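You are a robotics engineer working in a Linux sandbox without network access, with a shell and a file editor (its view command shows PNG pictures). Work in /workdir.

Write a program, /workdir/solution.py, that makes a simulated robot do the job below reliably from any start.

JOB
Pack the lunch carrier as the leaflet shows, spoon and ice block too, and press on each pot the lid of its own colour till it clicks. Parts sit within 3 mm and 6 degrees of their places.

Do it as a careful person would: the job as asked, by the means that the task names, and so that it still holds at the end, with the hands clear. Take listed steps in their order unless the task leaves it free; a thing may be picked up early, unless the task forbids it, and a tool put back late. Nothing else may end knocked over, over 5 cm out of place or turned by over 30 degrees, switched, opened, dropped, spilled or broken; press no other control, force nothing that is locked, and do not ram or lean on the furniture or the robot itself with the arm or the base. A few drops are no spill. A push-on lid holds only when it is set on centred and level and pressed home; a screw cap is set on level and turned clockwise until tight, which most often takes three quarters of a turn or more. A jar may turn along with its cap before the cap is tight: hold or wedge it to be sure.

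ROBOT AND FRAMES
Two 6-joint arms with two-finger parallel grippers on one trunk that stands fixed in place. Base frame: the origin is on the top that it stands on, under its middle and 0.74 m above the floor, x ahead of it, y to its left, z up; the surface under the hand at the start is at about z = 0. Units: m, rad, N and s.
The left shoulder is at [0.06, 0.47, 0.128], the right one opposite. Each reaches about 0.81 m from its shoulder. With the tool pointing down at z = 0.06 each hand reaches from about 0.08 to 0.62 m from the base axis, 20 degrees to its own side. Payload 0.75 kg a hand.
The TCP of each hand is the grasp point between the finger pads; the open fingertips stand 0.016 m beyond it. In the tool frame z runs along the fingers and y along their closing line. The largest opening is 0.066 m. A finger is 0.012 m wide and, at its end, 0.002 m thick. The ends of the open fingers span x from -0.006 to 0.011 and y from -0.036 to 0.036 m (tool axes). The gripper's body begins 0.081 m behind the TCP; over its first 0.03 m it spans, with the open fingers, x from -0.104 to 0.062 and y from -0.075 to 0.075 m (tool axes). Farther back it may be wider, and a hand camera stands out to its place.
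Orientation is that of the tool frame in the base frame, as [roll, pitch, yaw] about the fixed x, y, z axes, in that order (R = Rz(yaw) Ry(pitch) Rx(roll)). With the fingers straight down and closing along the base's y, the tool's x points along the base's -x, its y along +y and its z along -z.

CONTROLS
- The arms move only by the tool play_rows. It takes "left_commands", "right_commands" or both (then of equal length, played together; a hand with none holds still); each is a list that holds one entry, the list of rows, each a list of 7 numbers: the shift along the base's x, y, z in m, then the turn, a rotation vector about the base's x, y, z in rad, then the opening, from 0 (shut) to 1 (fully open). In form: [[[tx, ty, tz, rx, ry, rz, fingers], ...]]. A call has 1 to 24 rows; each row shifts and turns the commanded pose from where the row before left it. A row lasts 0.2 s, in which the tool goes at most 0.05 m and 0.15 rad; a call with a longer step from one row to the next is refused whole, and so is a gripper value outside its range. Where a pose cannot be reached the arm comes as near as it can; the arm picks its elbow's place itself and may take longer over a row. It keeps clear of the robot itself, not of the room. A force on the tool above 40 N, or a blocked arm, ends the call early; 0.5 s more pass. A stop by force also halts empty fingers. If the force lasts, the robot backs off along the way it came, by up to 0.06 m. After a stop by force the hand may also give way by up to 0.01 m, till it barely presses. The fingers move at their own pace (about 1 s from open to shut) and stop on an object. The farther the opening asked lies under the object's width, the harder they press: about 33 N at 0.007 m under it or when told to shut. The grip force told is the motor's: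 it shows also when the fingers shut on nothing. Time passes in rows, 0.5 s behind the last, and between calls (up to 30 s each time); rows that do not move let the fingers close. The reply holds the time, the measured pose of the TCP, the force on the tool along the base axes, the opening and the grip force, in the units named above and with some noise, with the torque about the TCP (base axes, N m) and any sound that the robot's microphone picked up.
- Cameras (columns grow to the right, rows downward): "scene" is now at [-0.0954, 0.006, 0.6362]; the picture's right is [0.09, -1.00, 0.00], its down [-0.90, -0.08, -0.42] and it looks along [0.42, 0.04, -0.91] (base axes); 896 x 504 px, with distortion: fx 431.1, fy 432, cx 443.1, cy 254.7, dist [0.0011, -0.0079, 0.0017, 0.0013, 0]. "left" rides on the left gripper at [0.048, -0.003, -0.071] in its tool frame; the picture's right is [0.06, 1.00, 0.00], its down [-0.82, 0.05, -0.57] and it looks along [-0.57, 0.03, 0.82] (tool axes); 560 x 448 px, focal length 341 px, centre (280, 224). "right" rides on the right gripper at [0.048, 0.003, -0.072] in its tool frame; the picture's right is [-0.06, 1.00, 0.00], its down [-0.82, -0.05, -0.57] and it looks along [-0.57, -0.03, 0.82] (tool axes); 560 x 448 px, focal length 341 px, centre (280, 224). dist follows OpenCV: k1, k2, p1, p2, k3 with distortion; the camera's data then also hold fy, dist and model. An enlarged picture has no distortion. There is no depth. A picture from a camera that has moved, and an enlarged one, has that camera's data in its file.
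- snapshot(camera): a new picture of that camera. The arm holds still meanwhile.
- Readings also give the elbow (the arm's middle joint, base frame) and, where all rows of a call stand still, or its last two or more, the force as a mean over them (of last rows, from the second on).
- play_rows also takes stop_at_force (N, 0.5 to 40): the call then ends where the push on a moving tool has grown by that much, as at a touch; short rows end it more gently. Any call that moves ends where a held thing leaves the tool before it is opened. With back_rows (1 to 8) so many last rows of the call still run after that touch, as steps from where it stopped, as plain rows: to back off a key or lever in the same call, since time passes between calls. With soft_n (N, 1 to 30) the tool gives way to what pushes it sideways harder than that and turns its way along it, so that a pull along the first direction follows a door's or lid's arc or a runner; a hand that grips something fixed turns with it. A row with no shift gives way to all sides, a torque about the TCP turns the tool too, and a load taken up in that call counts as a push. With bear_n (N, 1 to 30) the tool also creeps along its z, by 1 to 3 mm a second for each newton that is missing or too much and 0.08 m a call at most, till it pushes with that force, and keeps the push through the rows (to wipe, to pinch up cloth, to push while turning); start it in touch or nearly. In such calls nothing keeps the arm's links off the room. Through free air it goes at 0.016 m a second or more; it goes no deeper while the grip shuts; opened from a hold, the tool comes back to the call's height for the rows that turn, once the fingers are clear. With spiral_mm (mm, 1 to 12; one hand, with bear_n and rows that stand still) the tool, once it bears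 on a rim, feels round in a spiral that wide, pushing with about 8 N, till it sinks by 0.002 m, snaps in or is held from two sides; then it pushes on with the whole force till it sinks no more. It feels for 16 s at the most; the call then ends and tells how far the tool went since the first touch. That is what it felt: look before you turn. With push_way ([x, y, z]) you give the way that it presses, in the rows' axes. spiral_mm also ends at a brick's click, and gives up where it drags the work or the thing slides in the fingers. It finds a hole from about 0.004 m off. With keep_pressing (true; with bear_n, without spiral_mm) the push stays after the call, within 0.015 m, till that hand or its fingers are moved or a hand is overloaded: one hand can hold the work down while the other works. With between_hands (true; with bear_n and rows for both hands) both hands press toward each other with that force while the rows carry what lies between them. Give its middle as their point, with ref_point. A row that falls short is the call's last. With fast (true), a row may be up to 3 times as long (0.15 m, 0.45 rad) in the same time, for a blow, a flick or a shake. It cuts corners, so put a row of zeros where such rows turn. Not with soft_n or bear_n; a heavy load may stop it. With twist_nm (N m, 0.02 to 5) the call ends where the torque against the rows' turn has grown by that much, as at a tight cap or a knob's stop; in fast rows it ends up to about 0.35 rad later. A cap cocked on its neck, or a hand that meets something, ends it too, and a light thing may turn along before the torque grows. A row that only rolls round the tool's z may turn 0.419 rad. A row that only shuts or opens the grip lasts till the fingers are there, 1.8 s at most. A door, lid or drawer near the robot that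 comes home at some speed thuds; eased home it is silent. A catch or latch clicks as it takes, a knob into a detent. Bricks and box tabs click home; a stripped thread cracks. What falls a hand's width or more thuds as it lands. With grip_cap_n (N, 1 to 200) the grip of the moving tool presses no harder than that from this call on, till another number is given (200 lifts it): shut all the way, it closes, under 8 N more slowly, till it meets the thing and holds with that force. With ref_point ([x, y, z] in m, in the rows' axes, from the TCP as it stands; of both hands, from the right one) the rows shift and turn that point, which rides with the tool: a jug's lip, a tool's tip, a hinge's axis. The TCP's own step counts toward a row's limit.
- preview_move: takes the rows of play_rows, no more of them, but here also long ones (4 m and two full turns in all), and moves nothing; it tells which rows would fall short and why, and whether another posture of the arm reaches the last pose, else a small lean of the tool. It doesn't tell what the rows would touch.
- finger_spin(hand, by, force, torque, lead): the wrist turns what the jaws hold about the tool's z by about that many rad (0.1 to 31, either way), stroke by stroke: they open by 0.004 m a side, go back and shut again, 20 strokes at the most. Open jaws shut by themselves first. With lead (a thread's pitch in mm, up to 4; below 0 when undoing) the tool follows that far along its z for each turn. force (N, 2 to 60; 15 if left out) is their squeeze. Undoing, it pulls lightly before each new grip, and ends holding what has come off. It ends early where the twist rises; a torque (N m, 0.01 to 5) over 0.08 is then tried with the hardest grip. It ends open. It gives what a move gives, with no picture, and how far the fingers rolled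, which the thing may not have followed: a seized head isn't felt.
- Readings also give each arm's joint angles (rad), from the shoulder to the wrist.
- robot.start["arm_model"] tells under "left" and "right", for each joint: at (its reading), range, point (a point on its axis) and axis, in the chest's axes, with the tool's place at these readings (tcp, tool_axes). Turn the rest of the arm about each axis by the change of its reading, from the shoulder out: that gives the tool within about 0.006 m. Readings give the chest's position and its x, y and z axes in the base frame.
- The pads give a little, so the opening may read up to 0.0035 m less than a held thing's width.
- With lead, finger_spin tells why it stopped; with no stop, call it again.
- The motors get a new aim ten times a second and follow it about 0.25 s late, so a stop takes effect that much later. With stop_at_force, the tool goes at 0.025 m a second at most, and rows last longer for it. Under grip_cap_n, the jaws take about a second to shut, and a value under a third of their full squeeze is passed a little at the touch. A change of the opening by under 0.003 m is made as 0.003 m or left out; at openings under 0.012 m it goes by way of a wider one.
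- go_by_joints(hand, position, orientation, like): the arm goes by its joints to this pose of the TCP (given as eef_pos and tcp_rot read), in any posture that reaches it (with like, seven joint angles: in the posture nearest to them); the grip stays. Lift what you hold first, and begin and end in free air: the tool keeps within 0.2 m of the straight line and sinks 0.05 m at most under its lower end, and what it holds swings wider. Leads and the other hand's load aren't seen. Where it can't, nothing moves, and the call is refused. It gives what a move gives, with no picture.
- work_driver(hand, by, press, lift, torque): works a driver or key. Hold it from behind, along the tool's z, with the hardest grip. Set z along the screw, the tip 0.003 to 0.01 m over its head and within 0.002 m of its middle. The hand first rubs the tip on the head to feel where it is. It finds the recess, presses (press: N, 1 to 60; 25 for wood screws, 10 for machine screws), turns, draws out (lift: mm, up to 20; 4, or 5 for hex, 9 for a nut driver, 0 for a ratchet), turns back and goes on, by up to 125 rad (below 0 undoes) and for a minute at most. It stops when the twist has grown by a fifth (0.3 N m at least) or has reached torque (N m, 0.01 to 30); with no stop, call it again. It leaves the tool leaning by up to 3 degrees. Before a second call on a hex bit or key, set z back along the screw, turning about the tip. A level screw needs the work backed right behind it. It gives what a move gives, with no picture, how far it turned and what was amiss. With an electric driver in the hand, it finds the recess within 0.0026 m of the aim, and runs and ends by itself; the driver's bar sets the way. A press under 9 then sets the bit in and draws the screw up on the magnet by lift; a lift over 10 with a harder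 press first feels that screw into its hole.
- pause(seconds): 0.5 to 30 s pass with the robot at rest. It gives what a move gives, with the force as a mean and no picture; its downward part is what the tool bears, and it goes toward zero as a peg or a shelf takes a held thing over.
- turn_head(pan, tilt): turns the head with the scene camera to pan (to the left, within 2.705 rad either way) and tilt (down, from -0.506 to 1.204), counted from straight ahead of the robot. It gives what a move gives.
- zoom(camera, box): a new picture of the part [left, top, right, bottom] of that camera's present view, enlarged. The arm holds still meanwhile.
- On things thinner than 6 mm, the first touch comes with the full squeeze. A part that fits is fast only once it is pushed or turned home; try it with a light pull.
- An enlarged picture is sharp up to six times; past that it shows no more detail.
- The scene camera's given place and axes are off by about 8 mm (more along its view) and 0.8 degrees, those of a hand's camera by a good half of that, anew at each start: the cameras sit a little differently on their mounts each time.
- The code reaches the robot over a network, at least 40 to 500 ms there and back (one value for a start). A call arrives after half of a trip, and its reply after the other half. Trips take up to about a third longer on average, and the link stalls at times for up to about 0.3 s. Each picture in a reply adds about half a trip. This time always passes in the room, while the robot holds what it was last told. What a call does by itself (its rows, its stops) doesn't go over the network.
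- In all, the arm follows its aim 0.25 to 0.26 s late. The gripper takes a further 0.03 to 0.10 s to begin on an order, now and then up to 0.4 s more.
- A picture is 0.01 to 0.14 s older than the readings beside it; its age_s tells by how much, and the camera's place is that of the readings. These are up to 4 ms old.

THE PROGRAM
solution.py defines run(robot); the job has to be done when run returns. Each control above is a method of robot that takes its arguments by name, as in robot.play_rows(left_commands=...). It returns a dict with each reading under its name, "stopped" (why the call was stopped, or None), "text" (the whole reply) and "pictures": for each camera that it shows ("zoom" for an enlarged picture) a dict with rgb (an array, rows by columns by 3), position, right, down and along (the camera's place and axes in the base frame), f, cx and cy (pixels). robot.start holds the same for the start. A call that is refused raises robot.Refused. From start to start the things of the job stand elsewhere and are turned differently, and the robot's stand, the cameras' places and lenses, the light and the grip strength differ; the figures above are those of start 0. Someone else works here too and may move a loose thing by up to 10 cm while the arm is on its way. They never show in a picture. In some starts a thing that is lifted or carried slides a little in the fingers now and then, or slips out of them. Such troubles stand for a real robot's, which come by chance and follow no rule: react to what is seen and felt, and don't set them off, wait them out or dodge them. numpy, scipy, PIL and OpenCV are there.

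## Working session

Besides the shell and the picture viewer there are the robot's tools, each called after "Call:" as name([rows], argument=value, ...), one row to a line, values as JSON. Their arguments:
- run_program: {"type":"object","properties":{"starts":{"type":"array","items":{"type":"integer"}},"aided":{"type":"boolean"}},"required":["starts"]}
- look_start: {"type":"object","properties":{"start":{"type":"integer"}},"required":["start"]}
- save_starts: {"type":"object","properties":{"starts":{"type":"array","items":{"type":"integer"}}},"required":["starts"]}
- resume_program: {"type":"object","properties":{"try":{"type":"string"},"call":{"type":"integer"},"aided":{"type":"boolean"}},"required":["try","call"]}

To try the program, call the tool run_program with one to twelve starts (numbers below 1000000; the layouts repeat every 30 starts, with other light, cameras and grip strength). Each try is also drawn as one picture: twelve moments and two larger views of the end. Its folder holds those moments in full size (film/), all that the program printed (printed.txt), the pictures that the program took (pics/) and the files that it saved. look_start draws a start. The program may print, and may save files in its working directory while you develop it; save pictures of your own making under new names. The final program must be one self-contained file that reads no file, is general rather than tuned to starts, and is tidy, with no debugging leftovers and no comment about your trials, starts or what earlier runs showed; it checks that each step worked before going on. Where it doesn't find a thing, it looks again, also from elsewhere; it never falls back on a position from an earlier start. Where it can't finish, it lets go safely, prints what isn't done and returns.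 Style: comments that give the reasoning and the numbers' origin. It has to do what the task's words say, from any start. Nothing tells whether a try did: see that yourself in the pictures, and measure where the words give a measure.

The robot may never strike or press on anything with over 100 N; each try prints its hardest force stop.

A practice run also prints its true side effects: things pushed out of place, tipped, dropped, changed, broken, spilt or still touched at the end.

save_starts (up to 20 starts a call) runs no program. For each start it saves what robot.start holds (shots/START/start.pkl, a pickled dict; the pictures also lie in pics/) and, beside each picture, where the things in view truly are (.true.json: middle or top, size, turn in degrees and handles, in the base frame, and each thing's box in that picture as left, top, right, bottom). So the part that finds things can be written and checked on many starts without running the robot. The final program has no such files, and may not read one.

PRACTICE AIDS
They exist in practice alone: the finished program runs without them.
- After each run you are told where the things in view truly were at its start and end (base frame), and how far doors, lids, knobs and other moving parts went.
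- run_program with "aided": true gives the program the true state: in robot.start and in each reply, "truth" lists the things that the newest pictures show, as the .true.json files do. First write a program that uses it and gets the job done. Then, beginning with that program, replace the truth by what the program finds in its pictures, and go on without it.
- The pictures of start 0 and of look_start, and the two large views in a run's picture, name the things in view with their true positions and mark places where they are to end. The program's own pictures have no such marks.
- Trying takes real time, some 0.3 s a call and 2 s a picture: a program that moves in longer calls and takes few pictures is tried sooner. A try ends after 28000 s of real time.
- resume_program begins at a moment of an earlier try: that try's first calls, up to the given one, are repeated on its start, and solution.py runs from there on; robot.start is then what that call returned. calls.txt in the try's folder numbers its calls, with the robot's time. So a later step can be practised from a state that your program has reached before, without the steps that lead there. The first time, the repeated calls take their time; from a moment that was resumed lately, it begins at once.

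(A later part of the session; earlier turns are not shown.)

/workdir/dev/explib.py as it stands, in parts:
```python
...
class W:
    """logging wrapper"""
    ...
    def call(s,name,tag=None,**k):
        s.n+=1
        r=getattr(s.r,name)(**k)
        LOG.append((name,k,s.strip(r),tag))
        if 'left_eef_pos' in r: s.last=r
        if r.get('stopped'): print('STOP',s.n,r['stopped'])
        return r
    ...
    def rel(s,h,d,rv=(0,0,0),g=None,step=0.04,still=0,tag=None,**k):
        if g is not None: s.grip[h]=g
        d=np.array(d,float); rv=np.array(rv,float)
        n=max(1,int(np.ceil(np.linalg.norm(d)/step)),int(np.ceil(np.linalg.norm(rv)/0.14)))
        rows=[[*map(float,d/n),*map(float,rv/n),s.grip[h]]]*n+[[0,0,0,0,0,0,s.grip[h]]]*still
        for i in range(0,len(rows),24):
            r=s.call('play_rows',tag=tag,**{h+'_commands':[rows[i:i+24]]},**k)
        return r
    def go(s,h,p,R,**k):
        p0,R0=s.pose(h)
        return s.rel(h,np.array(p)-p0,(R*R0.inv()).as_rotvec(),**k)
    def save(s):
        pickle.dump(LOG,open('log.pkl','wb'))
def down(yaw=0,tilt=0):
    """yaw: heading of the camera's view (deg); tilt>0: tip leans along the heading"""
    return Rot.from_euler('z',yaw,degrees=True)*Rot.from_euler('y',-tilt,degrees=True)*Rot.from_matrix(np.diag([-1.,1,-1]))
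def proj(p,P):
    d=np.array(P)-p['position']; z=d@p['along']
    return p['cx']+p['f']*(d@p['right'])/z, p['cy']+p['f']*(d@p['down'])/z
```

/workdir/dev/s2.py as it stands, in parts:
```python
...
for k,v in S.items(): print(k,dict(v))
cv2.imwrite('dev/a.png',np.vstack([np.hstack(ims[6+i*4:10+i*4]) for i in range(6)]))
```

Call:
run_program(starts=[4,0], aided=true)

```text
start 4: the program ran to its end; ended at 106 s after 87 calls; force stops 0; side effects: none; picture: runs/005_start4/film.png
truly, at the start (base frame, m): lunch carrier middle [0.239, 0.016, 0.014], turned -95.0 degrees; carrot pot middle [0.309, 0.261, 0.022], turned 28.0 degrees; pea pot middle [0.449, 0.346, 0.022], turned -15.0 degrees; plum pot middle [0.045, 0.101, 0.022], turned 167.0 degrees; mango pot middle [0.069, 0.242, 0.022], turned 104.0 degrees; beetroot pot middle [0.443, 0.067, 0.022], turned -148.0 degrees; ice block middle [0.393, 0.236, 0.032], turned 140.0 degrees; feeding spoon middle [0.542, -0.298, 0.006], turned 10.0 degrees; orange pot lid middle [0.309, -0.187, 0.007], turned 57.0 degrees; green pot lid middle [0.215, -0.171, 0.007], turned 109.0 degrees; purple pot lid middle [0.253, -0.289, 0.007], turned 48.0 degrees; yellow pot lid middle [0.035, -0.191, 0.007], turned -76.0 degrees; red pot lid middle [0.377, -0.282, 0.007], turned -49.0 degrees; leaflet middle [0.601, 0.031, 0.133], turned -92.0 degrees
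truly, at the end (base frame, m): lunch carrier middle [0.239, 0.016, 0.014], turned -95.0 degrees; carrot pot middle [0.309, 0.261, 0.022], turned 28.0 degrees; pea pot middle [0.449, 0.346, 0.022], turned -15.0 degrees; plum pot middle [0.045, 0.101, 0.022], turned 167.0 degrees; mango pot middle [0.069, 0.242, 0.022], turned 104.0 degrees; beetroot pot middle [0.443, 0.067, 0.022], turned -148.0 degrees; ice block middle [0.393, 0.236, 0.032], turned 140.0 degrees; feeding spoon middle [0.542, -0.298, 0.006], turned 10.0 degrees; orange pot lid middle [0.309, -0.187, 0.007], turned 57.0 degrees; green pot lid middle [0.215, -0.171, 0.007], turned 109.0 degrees; purple pot lid middle [0.253, -0.289, 0.007], turned 48.0 degrees; yellow pot lid middle [0.035, -0.191, 0.007], turned -76.0 degrees; red pot lid middle [0.377, -0.282, 0.007], turned -49.0 degrees
stopped', 'text', 'taken', 'truth', 'pictures']
{'position': array([0.1171, 0.0126, 0.2746]), 'right': array([-0.0717,  0.9971,  0.025 ]), 'down': array([0.8403, 0.0469, 0.5402]), 'along': array([ 0.5374,  0.0598, -0.8413]), 'f': 682.3, 'cx': 280.0, 'cy': 408.0, 'age_s': 0.016, 'rgb': (448, 560, 3)}
0.75 0.05 0.1 46.3
0.5 0.0329 0.0 47.7
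0.2 0.0129 0.1 49.1
0 0.0 25.8 50.5
1 0.0659 0.2 52.5
right 48 [0.1576, 0.0123, 0.1993] [0.159 0.016 0.2  ] [-1.7, -7.7, -3.4] ['stopped', 'text', 'taken', 'truth', 'pictures']
right 50 [0.1585, -0.0339, 0.1131] [ 0.159 -0.034  0.12 ] [2.4, 7.4, -0.1] ['stopped', 'text', 'taken', 'truth', 'pictures']
right 52 [0.1904, -0.0345, 0.0896] [ 0.189 -0.034  0.08 ] [0.7, 1.0, 2.5] ['stopped', 'text', 'taken', 'truth', 'pictures']
right 54 [0.1888, -0.0641, 0.1459] [ 0.189 -0.064  0.16 ] [0.0, 0.8, -3.4] ['stopped', 'text', 'taken', 'truth', 'pictures']
right 56 [0.2374, -0.0647, 0.1699] [ 0.239 -0.064  0.16 ] [-3.0, -4.2, -1.5] ['stopped', 'text', 'taken', 'truth', 'pictures']
right 59 [0.2404, -0.0617, 0.0937] [ 0.239 -0.064  0.1  ] [3.1, 6.3, -0.3] ['stopped', 'text', 'taken', 'truth', 'pictures']
right 61 [0.2377, -0.0251, 0.1269] [ 0.239 -0.024  0.12 ] [-2.9, -8.0, -2.0] ['stopped', 'text', 'taken', 'truth', 'pictures']
right 63 [0.2708, -0.0631, 0.1519] [ 0.269 -0.064  0.16 ] [3.4, 7.9, 1.5] ['stopped', 'text', 'taken', 'truth', 'pictures']
right 65 [0.2687, -0.0375, 0.1273] [ 0.269 -0.034  0.12 ] [-3.2, -6.1, -1.6] ['stopped', 'text', 'taken', 'truth', 'pictures']
right 67 [0.1593, -0.003, 0.1133] [ 0.159 -0.004  0.12 ] [1.0, 6.5, -0.9] ['stopped', 'text', 'taken', 'truth', 'pictures']
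right 69 [0.1585, 0.0367, 0.1661] [0.159 0.036 0.16 ] [-3.3, -9.8, -2.8] ['stopped', 'text', 'taken', 'truth', 'pictures']
right 71 [0.1595, 0.0389, 0.1505] [0.159 0.036 0.16 ] [0.9, 4.6, -0.4] ['stopped', 'text', 'taken', 'truth', 'pictures']
right 73 [0.1871, 0.014, 0.1207] [0.189 0.016 0.12 ] [2.6, 9.4, 1.0] ['stopped', 'text', 'taken', 'truth', 'pictures']
right 75 [0.1624, 0.0167, 0.2068] [0.159 0.016 0.2  ] [-0.7, -6.3, -2.5] ['stopped', 'text', 'taken', 'truth', 'pictures']
{'position': array([0.118 , 0.0201, 0.2799]), 'right': array([ 0.0694,  0.9975, -0.0104]), 'down': array([ 0.837 , -0.0526,  0.5447]), 'along': array([ 0.5428, -0.0465, -0.8386]), 'f': 682.3, 'cx': 280.0, 'cy': 408.0, 'age_s': 0.027, 'rgb': (448, 560, 3)}
0.75 0.05 0.1 96.0
0.5 0.0329 0.1 97.4
0.2 0.0129 0.0 98.8
0 0.0 25.4 100.2
1 0.0655 0.1 102.7
72.92505812644958

start 0: the program ran to its end; ended at 107 s after 87 calls; force stops 0; side effects: none; picture: runs/005_start0/film.png
truly, at the start (base frame, m): lunch carrier middle [0.333, -0.012, 0.014], turned -80.0 degrees; carrot pot middle [0.284, 0.211, 0.022], turned -68.0 degrees; pea pot middle [0.131, 0.332, 0.022], turned 23.0 degrees; plum pot middle [0.108, 0.01, 0.022], turned 127.0 degrees; mango pot middle [0.389, 0.23, 0.022], turned -128.0 degrees; beetroot pot middle [0.209, 0.413, 0.022], turned -162.0 degrees; ice block middle [0.16, 0.128, 0.032], turned -45.0 degrees; feeding spoon middle [0.522, -0.383, 0.006], turned -111.0 degrees; orange pot lid middle [0.229, -0.22, 0.007], turned 150.0 degrees; green pot lid middle [0.416, -0.209, 0.007], turned 123.0 degrees; purple pot lid middle [0.052, -0.146, 0.007], turned -45.0 degrees; yellow pot lid middle [0.321, -0.266, 0.007], turned 82.0 degrees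; red pot lid middle [0.176, -0.329, 0.007], turned 77.0 degrees; leaflet middle [0.582, -0.066, 0.133], turned -90.0 degrees
truly, at the end (base frame, m): lunch carrier middle [0.333, -0.012, 0.014], turned -80.0 degrees; carrot pot middle [0.284, 0.211, 0.022], turned -68.0 degrees; pea pot middle [0.131, 0.332, 0.022], turned 23.0 degrees; plum pot middle [0.108, 0.01, 0.022], turned 127.0 degrees; mango pot middle [0.389, 0.23, 0.022], turned -128.0 degrees; beetroot pot middle [0.209, 0.413, 0.022], turned -162.0 degrees; ice block middle [0.16, 0.128, 0.032], turned -45.0 degrees; feeding spoon middle [0.522, -0.383, 0.006], turned -111.0 degrees; orange pot lid middle [0.229, -0.22, 0.007], turned 150.0 degrees; green pot lid middle [0.416, -0.209, 0.007], turned 123.0 degrees; purple pot lid middle [0.052, -0.146, 0.007], turned -45.0 degrees; yellow pot lid middle [0.321, -0.266, 0.007], turned 82.0 degrees; red pot lid middle [0.176, -0.329, 0.007], turned 77.0 degrees; leaflet middle [0.582, -0.066, 0.133], turned -90.0 degrees
', 'taken', 'truth', 'pictures']
{'position': array([ 0.2103, -0.0141,  0.2839]), 'right': array([-0.0706,  0.9975, -0.0015]), 'down': array([0.8394, 0.0603, 0.5403]), 'along': array([ 0.5389,  0.0368, -0.8415]), 'f': 682.3, 'cx': 280.0, 'cy': 408.0, 'age_s': 0.031, 'rgb': (448, 560, 3)}
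0.75 0.0501 0.1 46.2
0.5 0.033 0.0 47.8
0.2 0.013 0.1 49.3
0 0.0 25.5 50.7
1 0.066 0.1 53.2
right 48 [0.252, -0.013, 0.1953] [ 0.253 -0.012  0.2  ] [-3.4, -7.6, -2.9] ['stopped', 'text', 'taken', 'truth', 'pictures']
right 50 [0.2537, -0.0618, 0.1139] [ 0.253 -0.062  0.12 ] [2.9, 7.7, 0.4] ['stopped', 'text', 'taken', 'truth', 'pictures']
right 52 [0.2831, -0.0627, 0.0924] [ 0.283 -0.062  0.08 ] [-0.6, 1.7, 0.8] ['stopped', 'text', 'taken', 'truth', 'pictures']
right 54 [0.2819, -0.0918, 0.1451] [ 0.283 -0.092  0.16 ] [-0.3, 0.5, -3.4] ['stopped', 'text', 'taken', 'truth', 'pictures']
right 56 [0.3333, -0.0924, 0.1699] [ 0.333 -0.092  0.16 ] [-4.4, -4.0, -2.7] ['stopped', 'text', 'taken', 'truth', 'pictures']
right 59 [0.3332, -0.0931, 0.093] [ 0.333 -0.092  0.1  ] [4.2, 5.5, -0.5] ['stopped', 'text', 'taken', 'truth', 'pictures']
right 61 [0.3333, -0.0512, 0.1267] [ 0.333 -0.052  0.12 ] [-4.8, -9.3, -2.5] ['stopped', 'text', 'taken', 'truth', 'pictures']
right 63 [0.3654, -0.0904, 0.151] [ 0.363 -0.092  0.16 ] [4.6, 6.2, 0.9] ['stopped', 'text', 'taken', 'truth', 'pictures']
right 65 [0.3605, -0.0656, 0.1284] [ 0.363 -0.062  0.12 ] [-4.7, -5.1, -0.4] ['stopped', 'text', 'taken', 'truth', 'pictures']
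right 67 [0.255, -0.0293, 0.1125] [ 0.253 -0.032  0.12 ] [3.0, 6.1, -0.5] ['stopped', 'text', 'taken', 'truth', 'pictures']
right 69 [0.2517, 0.0091, 0.1675] [0.253 0.008 0.16 ] [-5.7, -8.6, -3.2] ['stopped', 'text', 'taken', 'truth', 'pictures']
right 71 [0.2536, 0.0085, 0.1486] [0.253 0.008 0.16 ] [4.4, 10.9, 1.2] ['stopped', 'text', 'taken', 'truth', 'pictures']
right 73 [0.2815, -0.012, 0.1214] [ 0.283 -0.012  0.12 ] [2.2, 4.0, -0.2] ['stopped', 'text', 'taken', 'truth', 'pictures']
right 75 [0.2547, -0.0128, 0.2086] [ 0.253 -0.012  0.2  ] [-3.9, -6.8, -4.3] ['stopped', 'text', 'taken', 'truth', 'pictures']
{'position': array([ 0.2103, -0.0099,  0.2819]), 'right': array([ 0.0707,  0.9975, -0.0114]), 'down': array([ 0.8383, -0.0532,  0.5426]), 'along': array([ 0.5407, -0.0479, -0.8399]), 'f': 682.3, 'cx': 280.0, 'cy': 408.0, 'age_s': 0.047, 'rgb': (448, 560, 3)}
0.75 0.0501 0.1 96.9
0.5 0.033 0.0 98.5
0.2 0.013 0.0 100.0
0 0.0 26.2 101.4
1 0.066 0.1 103.9
74.73589491844177
```

```bash
cd /workdir; ls runs/005_start0 runs/005_start0/pics | grep -v json | tr '\n' ' '; cat > dev/mont.py <<'E'
import cv2,numpy as np,sys,os
def mont(files,cols,w=None,out='dev/a.png',label=True):
    ims=[]
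    for f in files:
        im=cv2.imread(f) if isinstance(f,str) else f
        if w: im=cv2.resize(im,(w,int(round(im.shape[0]*w/im.shape[1]))),interpolation=cv2.INTER_AREA)
        im=im.copy()
        if label and isinstance(f,str): cv2.putText(im,os.path.basename(f)[:-4],(4,16),0,0.55,(0,255,255),1)
        ims.append(im)
    H=max(i.shape[0] for i in ims); Wd=max(i.shape[1] for i in ims)
    rows=(len(ims)+cols-1)//cols
    sh=np.zeros((rows*H,cols*Wd,3),np.uint8)
    for k,im in enumerate(ims): sh[k//cols*H:k//cols*H+im.shape[0],k%cols*Wd:k%cols*Wd+im.shape[1]]=im
    cv2.imwrite(out,sh)
if __name__=='__main__':
    import glob
    d=sys.argv[1]; cols=int(sys.argv[2]); w=int(sys.argv[3])
    mont([sorted(glob.glob(f'{d}/pics/{int(n):03d}_*.png'))[0] for n in sys.argv[4:]],cols,w)
E
python3 dev/mont.py runs/005_start4 3 560 7 9 11 18 20 28 35 37 43
```

```text
runs/005_start0: calls.txt film film.png log.pkl pics printed.txt solution.py  runs/005_start0/pics: 000_left.png 000_right.png 000_scene.png 005_scene.png 006_zoom.png 008_left.png 011_left.png 013_left.png 015_left.png 018_left.png 019_scene.png 021_left.png 023_left.png 026_left.png 028_left.png 031_left.png 033_left.png 036_left.png 038_left.png 041_left.png 042_zoom.png 044_left.png 046_left.png 048_left.png 051_left.png 053_left.png 057_right.png 060_right.png 062_right.png 064_right.png 067_right.png 068_scene.png 070_right.png 072_right.png 075_right.png 077_right.png 080_right.png 082_right.png 085_right.png 087_right.png 090_right.png 091_zoom.png 093_right.png 095_right.png 097_right.png 100_right.png 102_right.png Traceback (most recent call last):
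  File "/workdir/dev/mont.py", line 18, in <module>
    mont([sorted(glob.glob(f'{d}/pics/{int(n):03d}_*.png'))[0] for n in sys.argv[4:]],cols,w)
          ~~~~~~~~~~~~~~~~~~~~~~~~~~~~~~~~~~~~~~~~~~~~~~~~~^^^
IndexError: list index out of range
```

View /workdir/dev/a.png

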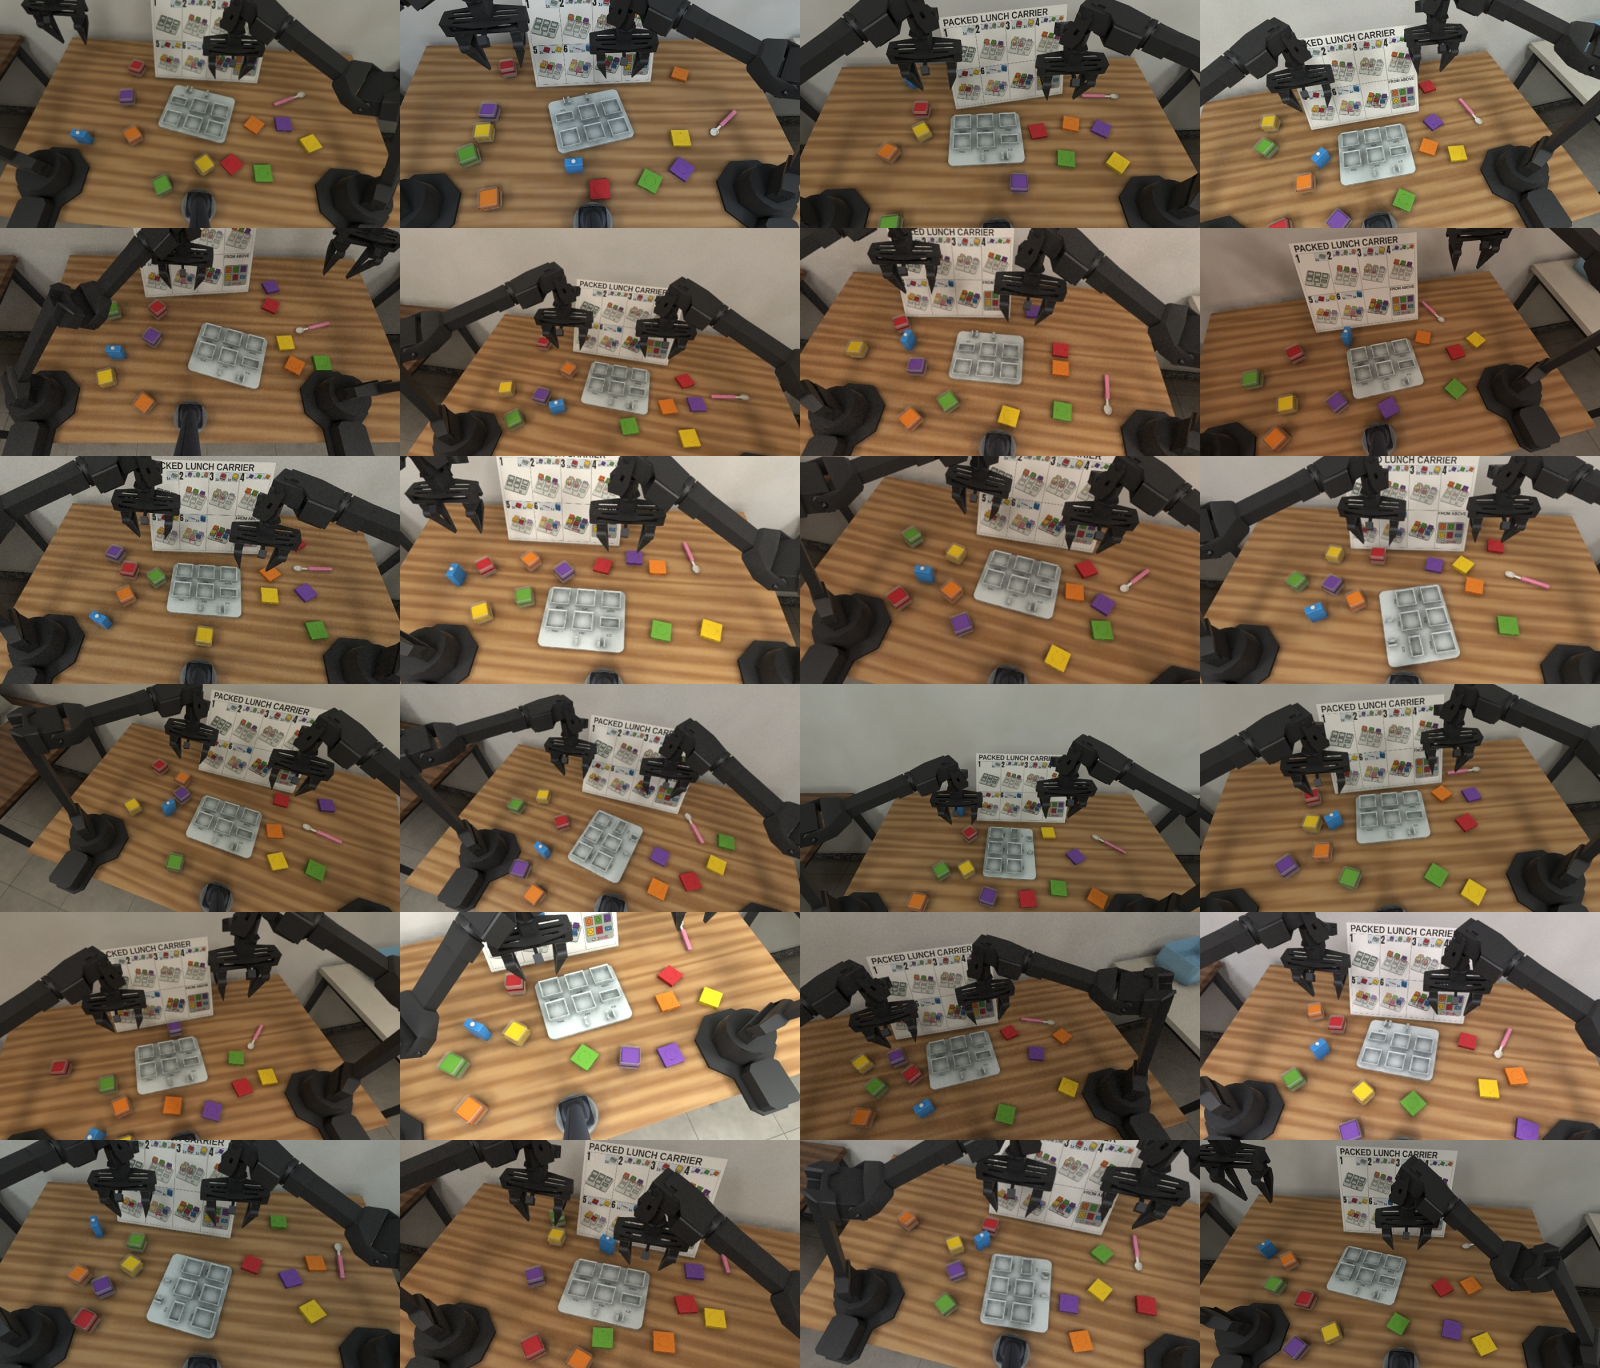

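```bash
cd /workdir; python3 dev/mont.py runs/005_start0 3 560 8 11 13 21 23 33 42 48 51 && echo ok
```

```text
ok
```

View /workdir/dev/a.png

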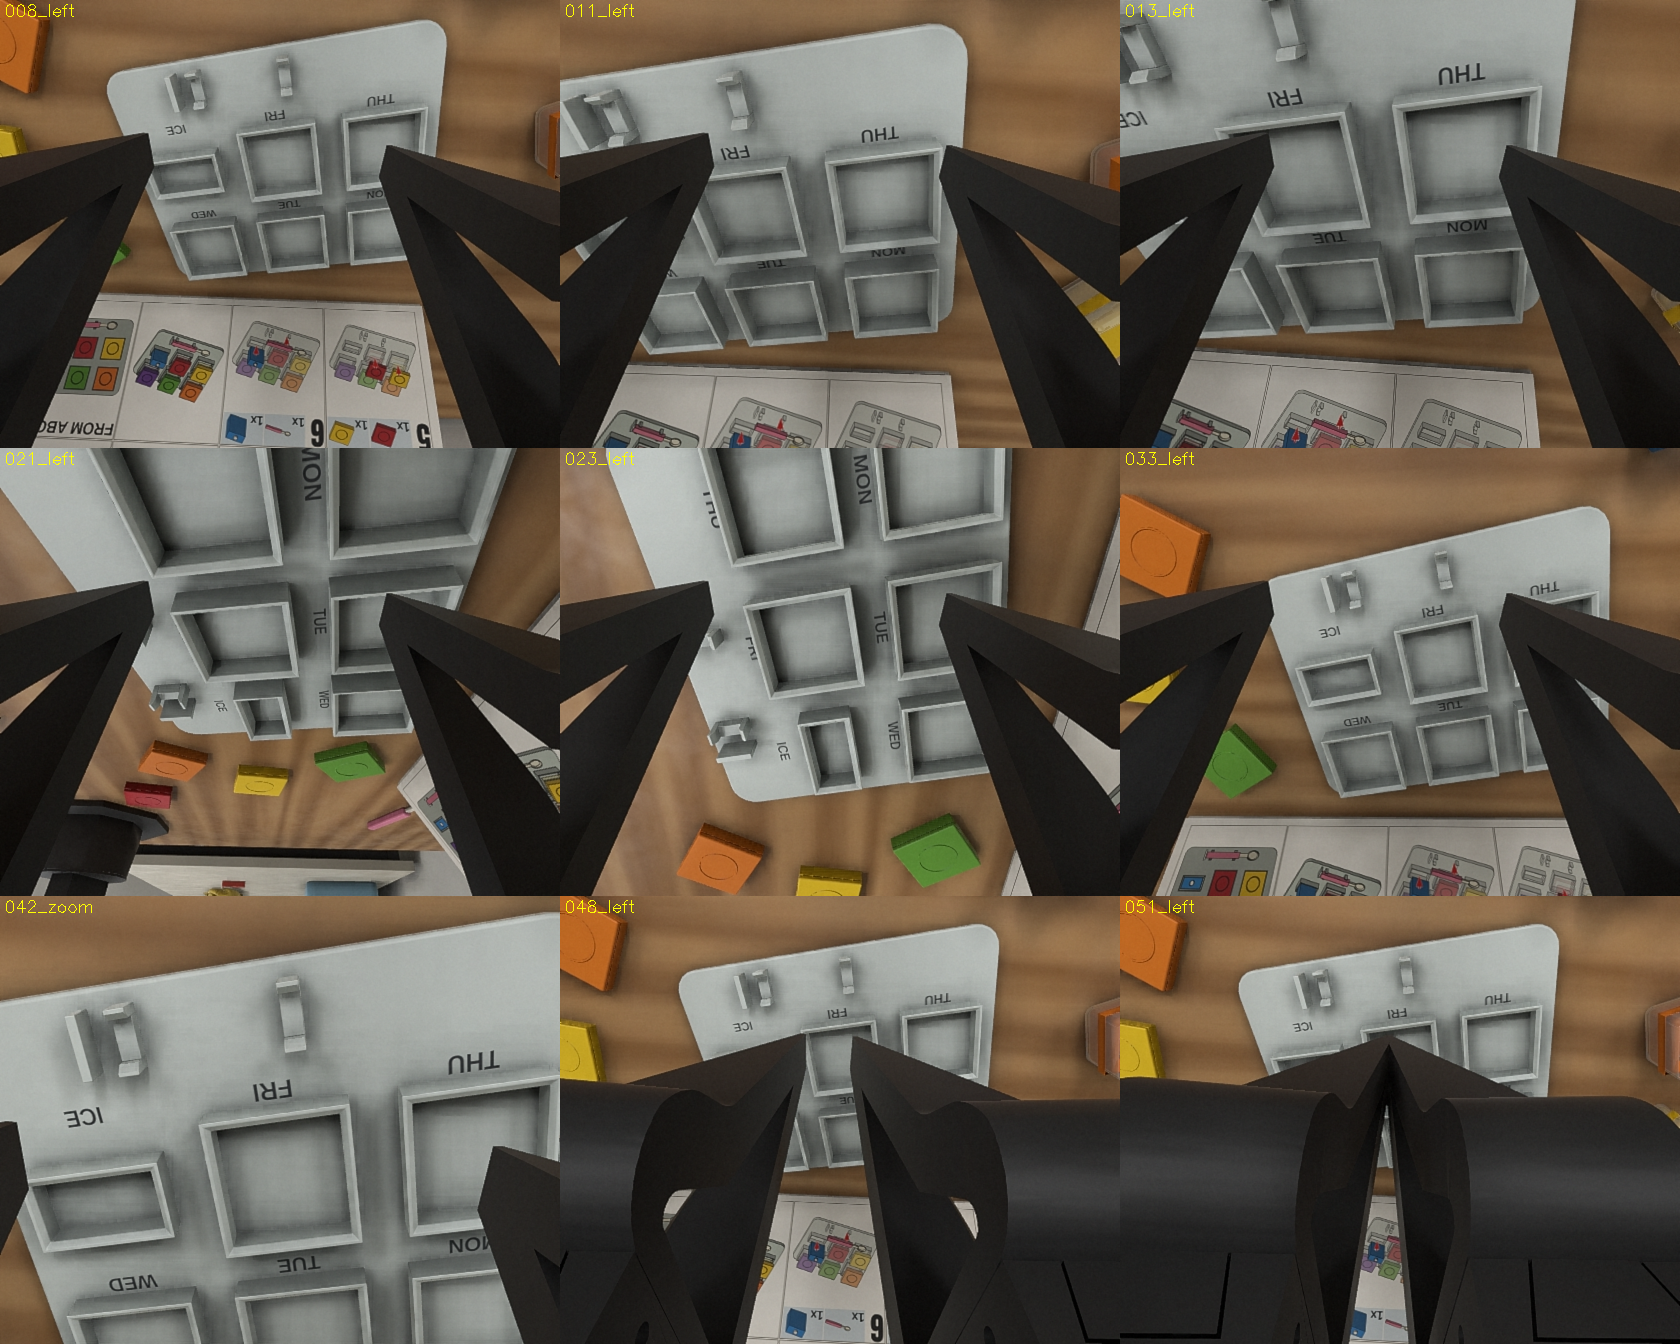

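View /workdir/runs/005_start0/pics/019_scene.png

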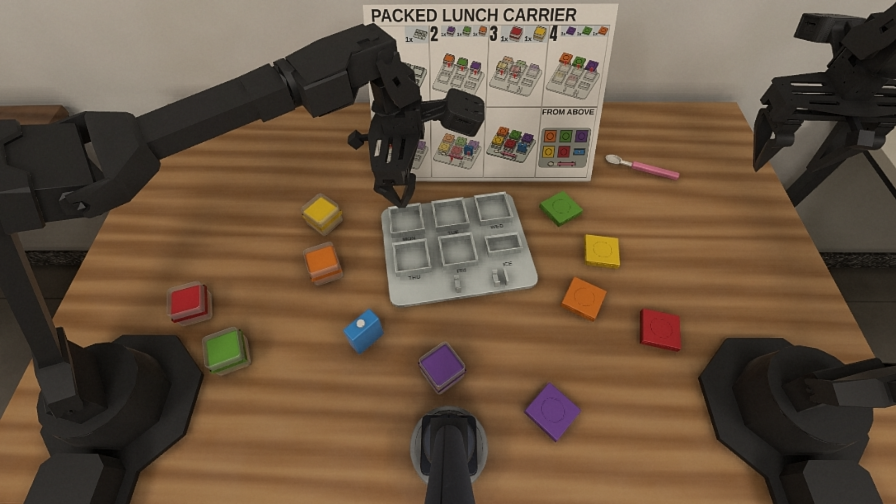

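```bash
cd /workdir; cat dev/explib.py > solution.py; cat >> solution.py <<'E'
def run(robot):
    w=W(robot); t0=time.time()
    T={t['name']:t for t in robot.start['truth']}
    c=np.array(T['lunch carrier']['centre']); c[2]=0
    Rc=Rot.from_euler('z',T['lunch carrier']['yaw'],degrees=True)
    w.go('right',[0.3,-0.42,0.25],down(0))
    w.go('left',[0.3,0.38,0.25],down(0))
    w.call('turn_head',pan=0,tilt=1.0)
    r=w.call('snapshot',camera='scene'); p=r['pictures']['scene']
    def zoomat(cam,p,P,half):
        u,v=proj(p,P); H,Wd=p['rgb'].shape[:2]
        a=half*H/Wd
        u=np.clip(u,half,Wd-half); v=np.clip(v,a,H-a)
        return w.call('zoom',camera=cam,box=[int(u-half),int(v-a),int(u+half),int(v+a)])
    zoomat('scene',p,c,120)
    for P in ([0.04,-0.078,0.01],[-0.04,0.03,0.01],[0.06,0.03,0.01]): zoomat('scene',p,c+Rc.apply(P),74)
    h='right'
    cy=T['lunch carrier']['yaw']
    for P,yaw,tilt in (([0.06,-0.078,0.06],180,0),([0.0,-0.078,0.06],90,0),([0.06,-0.078,0.06],90,10),([0.06,-0.06,0.07],135,0),([0.0,-0.01,0.06],90,0),([0.08,-0.01,0.06],180,0),([0.0,0.06,0.07],180,-15),([0.06,-0.078,0.06],270,0)):
        w.go(h,c+Rc.apply(P)+[0,0,0.03],down(cy+yaw,tilt))
        w.go(h,c+Rc.apply(P),down(cy+yaw,tilt),still=2)
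        r=w.call('snapshot',camera=h)
        zoomat(h,r['pictures'][h],c+Rc.apply([P[0],P[1],0.02]),130)
    # the loose parts
    for n,yaws in (('green pot lid',(0,90)),('feeding spoon',(0,90,40))):
        for y in yaws:
            P=np.array(T[n]['centre']); yy=T[n]['yaw']+y
            if n!='feeding spoon': yy=T[n]['yaw']%90+y
            w.go(h,P+[0,0,0.12],down(yy)); w.go(h,P+[0,0,0.07 if n=='feeding spoon' else 0.05],down(yy),still=2)
            r=w.call('snapshot',camera=h)
            w.rel(h,[0,0,0.07])
    w.go(h,[0.3,-0.42,0.25],down(0))
    h='left'
    for n,yaws in (('carrot pot',(0,-90,-45)),('ice block',(0,-90))):
        for y in yaws:
            P=np.array(T[n]['centre']); yy=T[n]['yaw']%90+y-45*(T[n]['yaw']%90>45)*2
            P[2]*=2
            w.go(h,P+[0,0,0.12],down(yy)); w.go(h,P+[0,0,0.04],down(yy),still=2)
            r=w.call('snapshot',camera=h)
            w.rel(h,[0,0,0.07])
    w.save()
E
```

```text
(no output)
```

Call:
run_program(starts=[4], aided=true)

```text
start 4: the program ran to its end; ended at 102 s after 81 calls; force stops 0; side effects: none; picture: runs/006_start4/film.png
truly, at the start (base frame, m): lunch carrier middle [0.239, 0.016, 0.014], turned -95.0 degrees; carrot pot middle [0.309, 0.261, 0.022], turned 28.0 degrees; pea pot middle [0.449, 0.346, 0.022], turned -15.0 degrees; plum pot middle [0.045, 0.101, 0.022], turned 167.0 degrees; mango pot middle [0.069, 0.242, 0.022], turned 104.0 degrees; beetroot pot middle [0.443, 0.067, 0.022], turned -148.0 degrees; ice block middle [0.393, 0.236, 0.032], turned 140.0 degrees; feeding spoon middle [0.542, -0.298, 0.006], turned 10.0 degrees; orange pot lid middle [0.309, -0.187, 0.007], turned 57.0 degrees; green pot lid middle [0.215, -0.171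, 0.007], turned 109.0 degrees; purple pot lid middle [0.253, -0.289, 0.007], turned 48.0 degrees; yellow pot lid middle [0.035, -0.191, 0.007], turned -76.0 degrees; red pot lid middle [0.377, -0.282, 0.007], turned -49.0 degrees; leaflet middle [0.601, 0.031, 0.133], turned -92.0 degrees
truly, at the end (base frame, m): lunch carrier middle [0.239, 0.016, 0.014], turned -95.0 degrees; carrot pot middle [0.309, 0.261, 0.022], turned 28.0 degrees; pea pot middle [0.449, 0.346, 0.022], turned -15.0 degrees; plum pot middle [0.045, 0.101, 0.022], turned 167.0 degrees; mango pot middle [0.069, 0.242, 0.022], turned 104.0 degrees; beetroot pot middle [0.443, 0.067, 0.022], turned -148.0 degrees; ice block middle [0.393, 0.236, 0.032], turned 140.0 degrees; feeding spoon middle [0.542, -0.298, 0.006], turned 10.0 degrees; orange pot lid middle [0.309, -0.187, 0.007], turned 57.0 degrees; green pot lid middle [0.215, -0.171, 0.007], turned 109.0 degrees; purple pot lid middle [0.253, -0.289, 0.007], turned 48.0 degrees; yellow pot lid middle [0.035, -0.191, 0.007], turned -76.0 degrees; red pot lid middle [0.377, -0.282, 0.007], turned -49.0 degrees; leaflet middle [0.601, 0.031, 0.133], turned -92.0 degrees
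```

```bash
cd /workdir; cat > dev/data.py <<'E'
import pickle,glob,cv2,numpy as np,os
def load(run):
    """list of log entries; pictures get their rgb from pics/ in order"""
    L=pickle.load(open(f'/workdir/runs/{run}/log.pkl','rb'))
    fs=sorted(glob.glob(f'/workdir/runs/{run}/pics/*.png'),key=lambda f:(int(os.path.basename(f).split('_')[0]),f))
    fs=[f for f in fs if not os.path.basename(f).startswith('000_')]
    out=[];k=0;last=None
    for name,kw,r,tag in L:
        if 'left_eef_pos' in r: last=r
        if name=='start': continue
        for c,p in r['pictures'].items():
            p=dict(p); p['file']=fs[k]; p['rgb']=cv2.imread(fs[k])[:,:,::-1].copy(); k+=1
            p['cam']=kw.get('camera'); p['zoom']=c=='zoom'; p['read']=last; p['truth']={t['name']:t for t in r.get('truth',[])}; p['tag']=tag
            out.append(p)
    return out,L
E
python3 - <<'E'
import sys; sys.path.insert(0,'dev')
from data import *; from mont import mont
P,L=load('006_start4')
print([(i,os.path.basename(p['file'])[:-4]) for i,p in enumerate(P)])
mont([P[i]['file'] for i in (6,8,10,12,14,16,18,20,21)],3,560)
mont([P[i]['file'] for i in (23,24,25,26,27,28,29,30,2)],3,560,out='dev/b.png')
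E
```

```text
[(0, '005_scene'), (1, '006_zoom'), (2, '007_zoom'), (3, '008_zoom'), (4, '009_zoom'), (5, '013_right'), (6, '014_zoom'), (7, '018_right'), (8, '019_zoom'), (9, '022_right'), (10, '023_zoom'), (11, '027_right'), (12, '028_zoom'), (13, '032_right'), (14, '033_zoom'), (15, '037_right'), (16, '038_zoom'), (17, '041_right'), (18, '042_zoom'), (19, '046_right'), (20, '047_zoom'), (21, '051_right'), (22, '056_right'), (23, '061_right'), (24, '066_right'), (25, '071_right'), (26, '077_left'), (27, '082_left'), (28, '087_left'), (29, '092_left'), (30, '097_left')]
```

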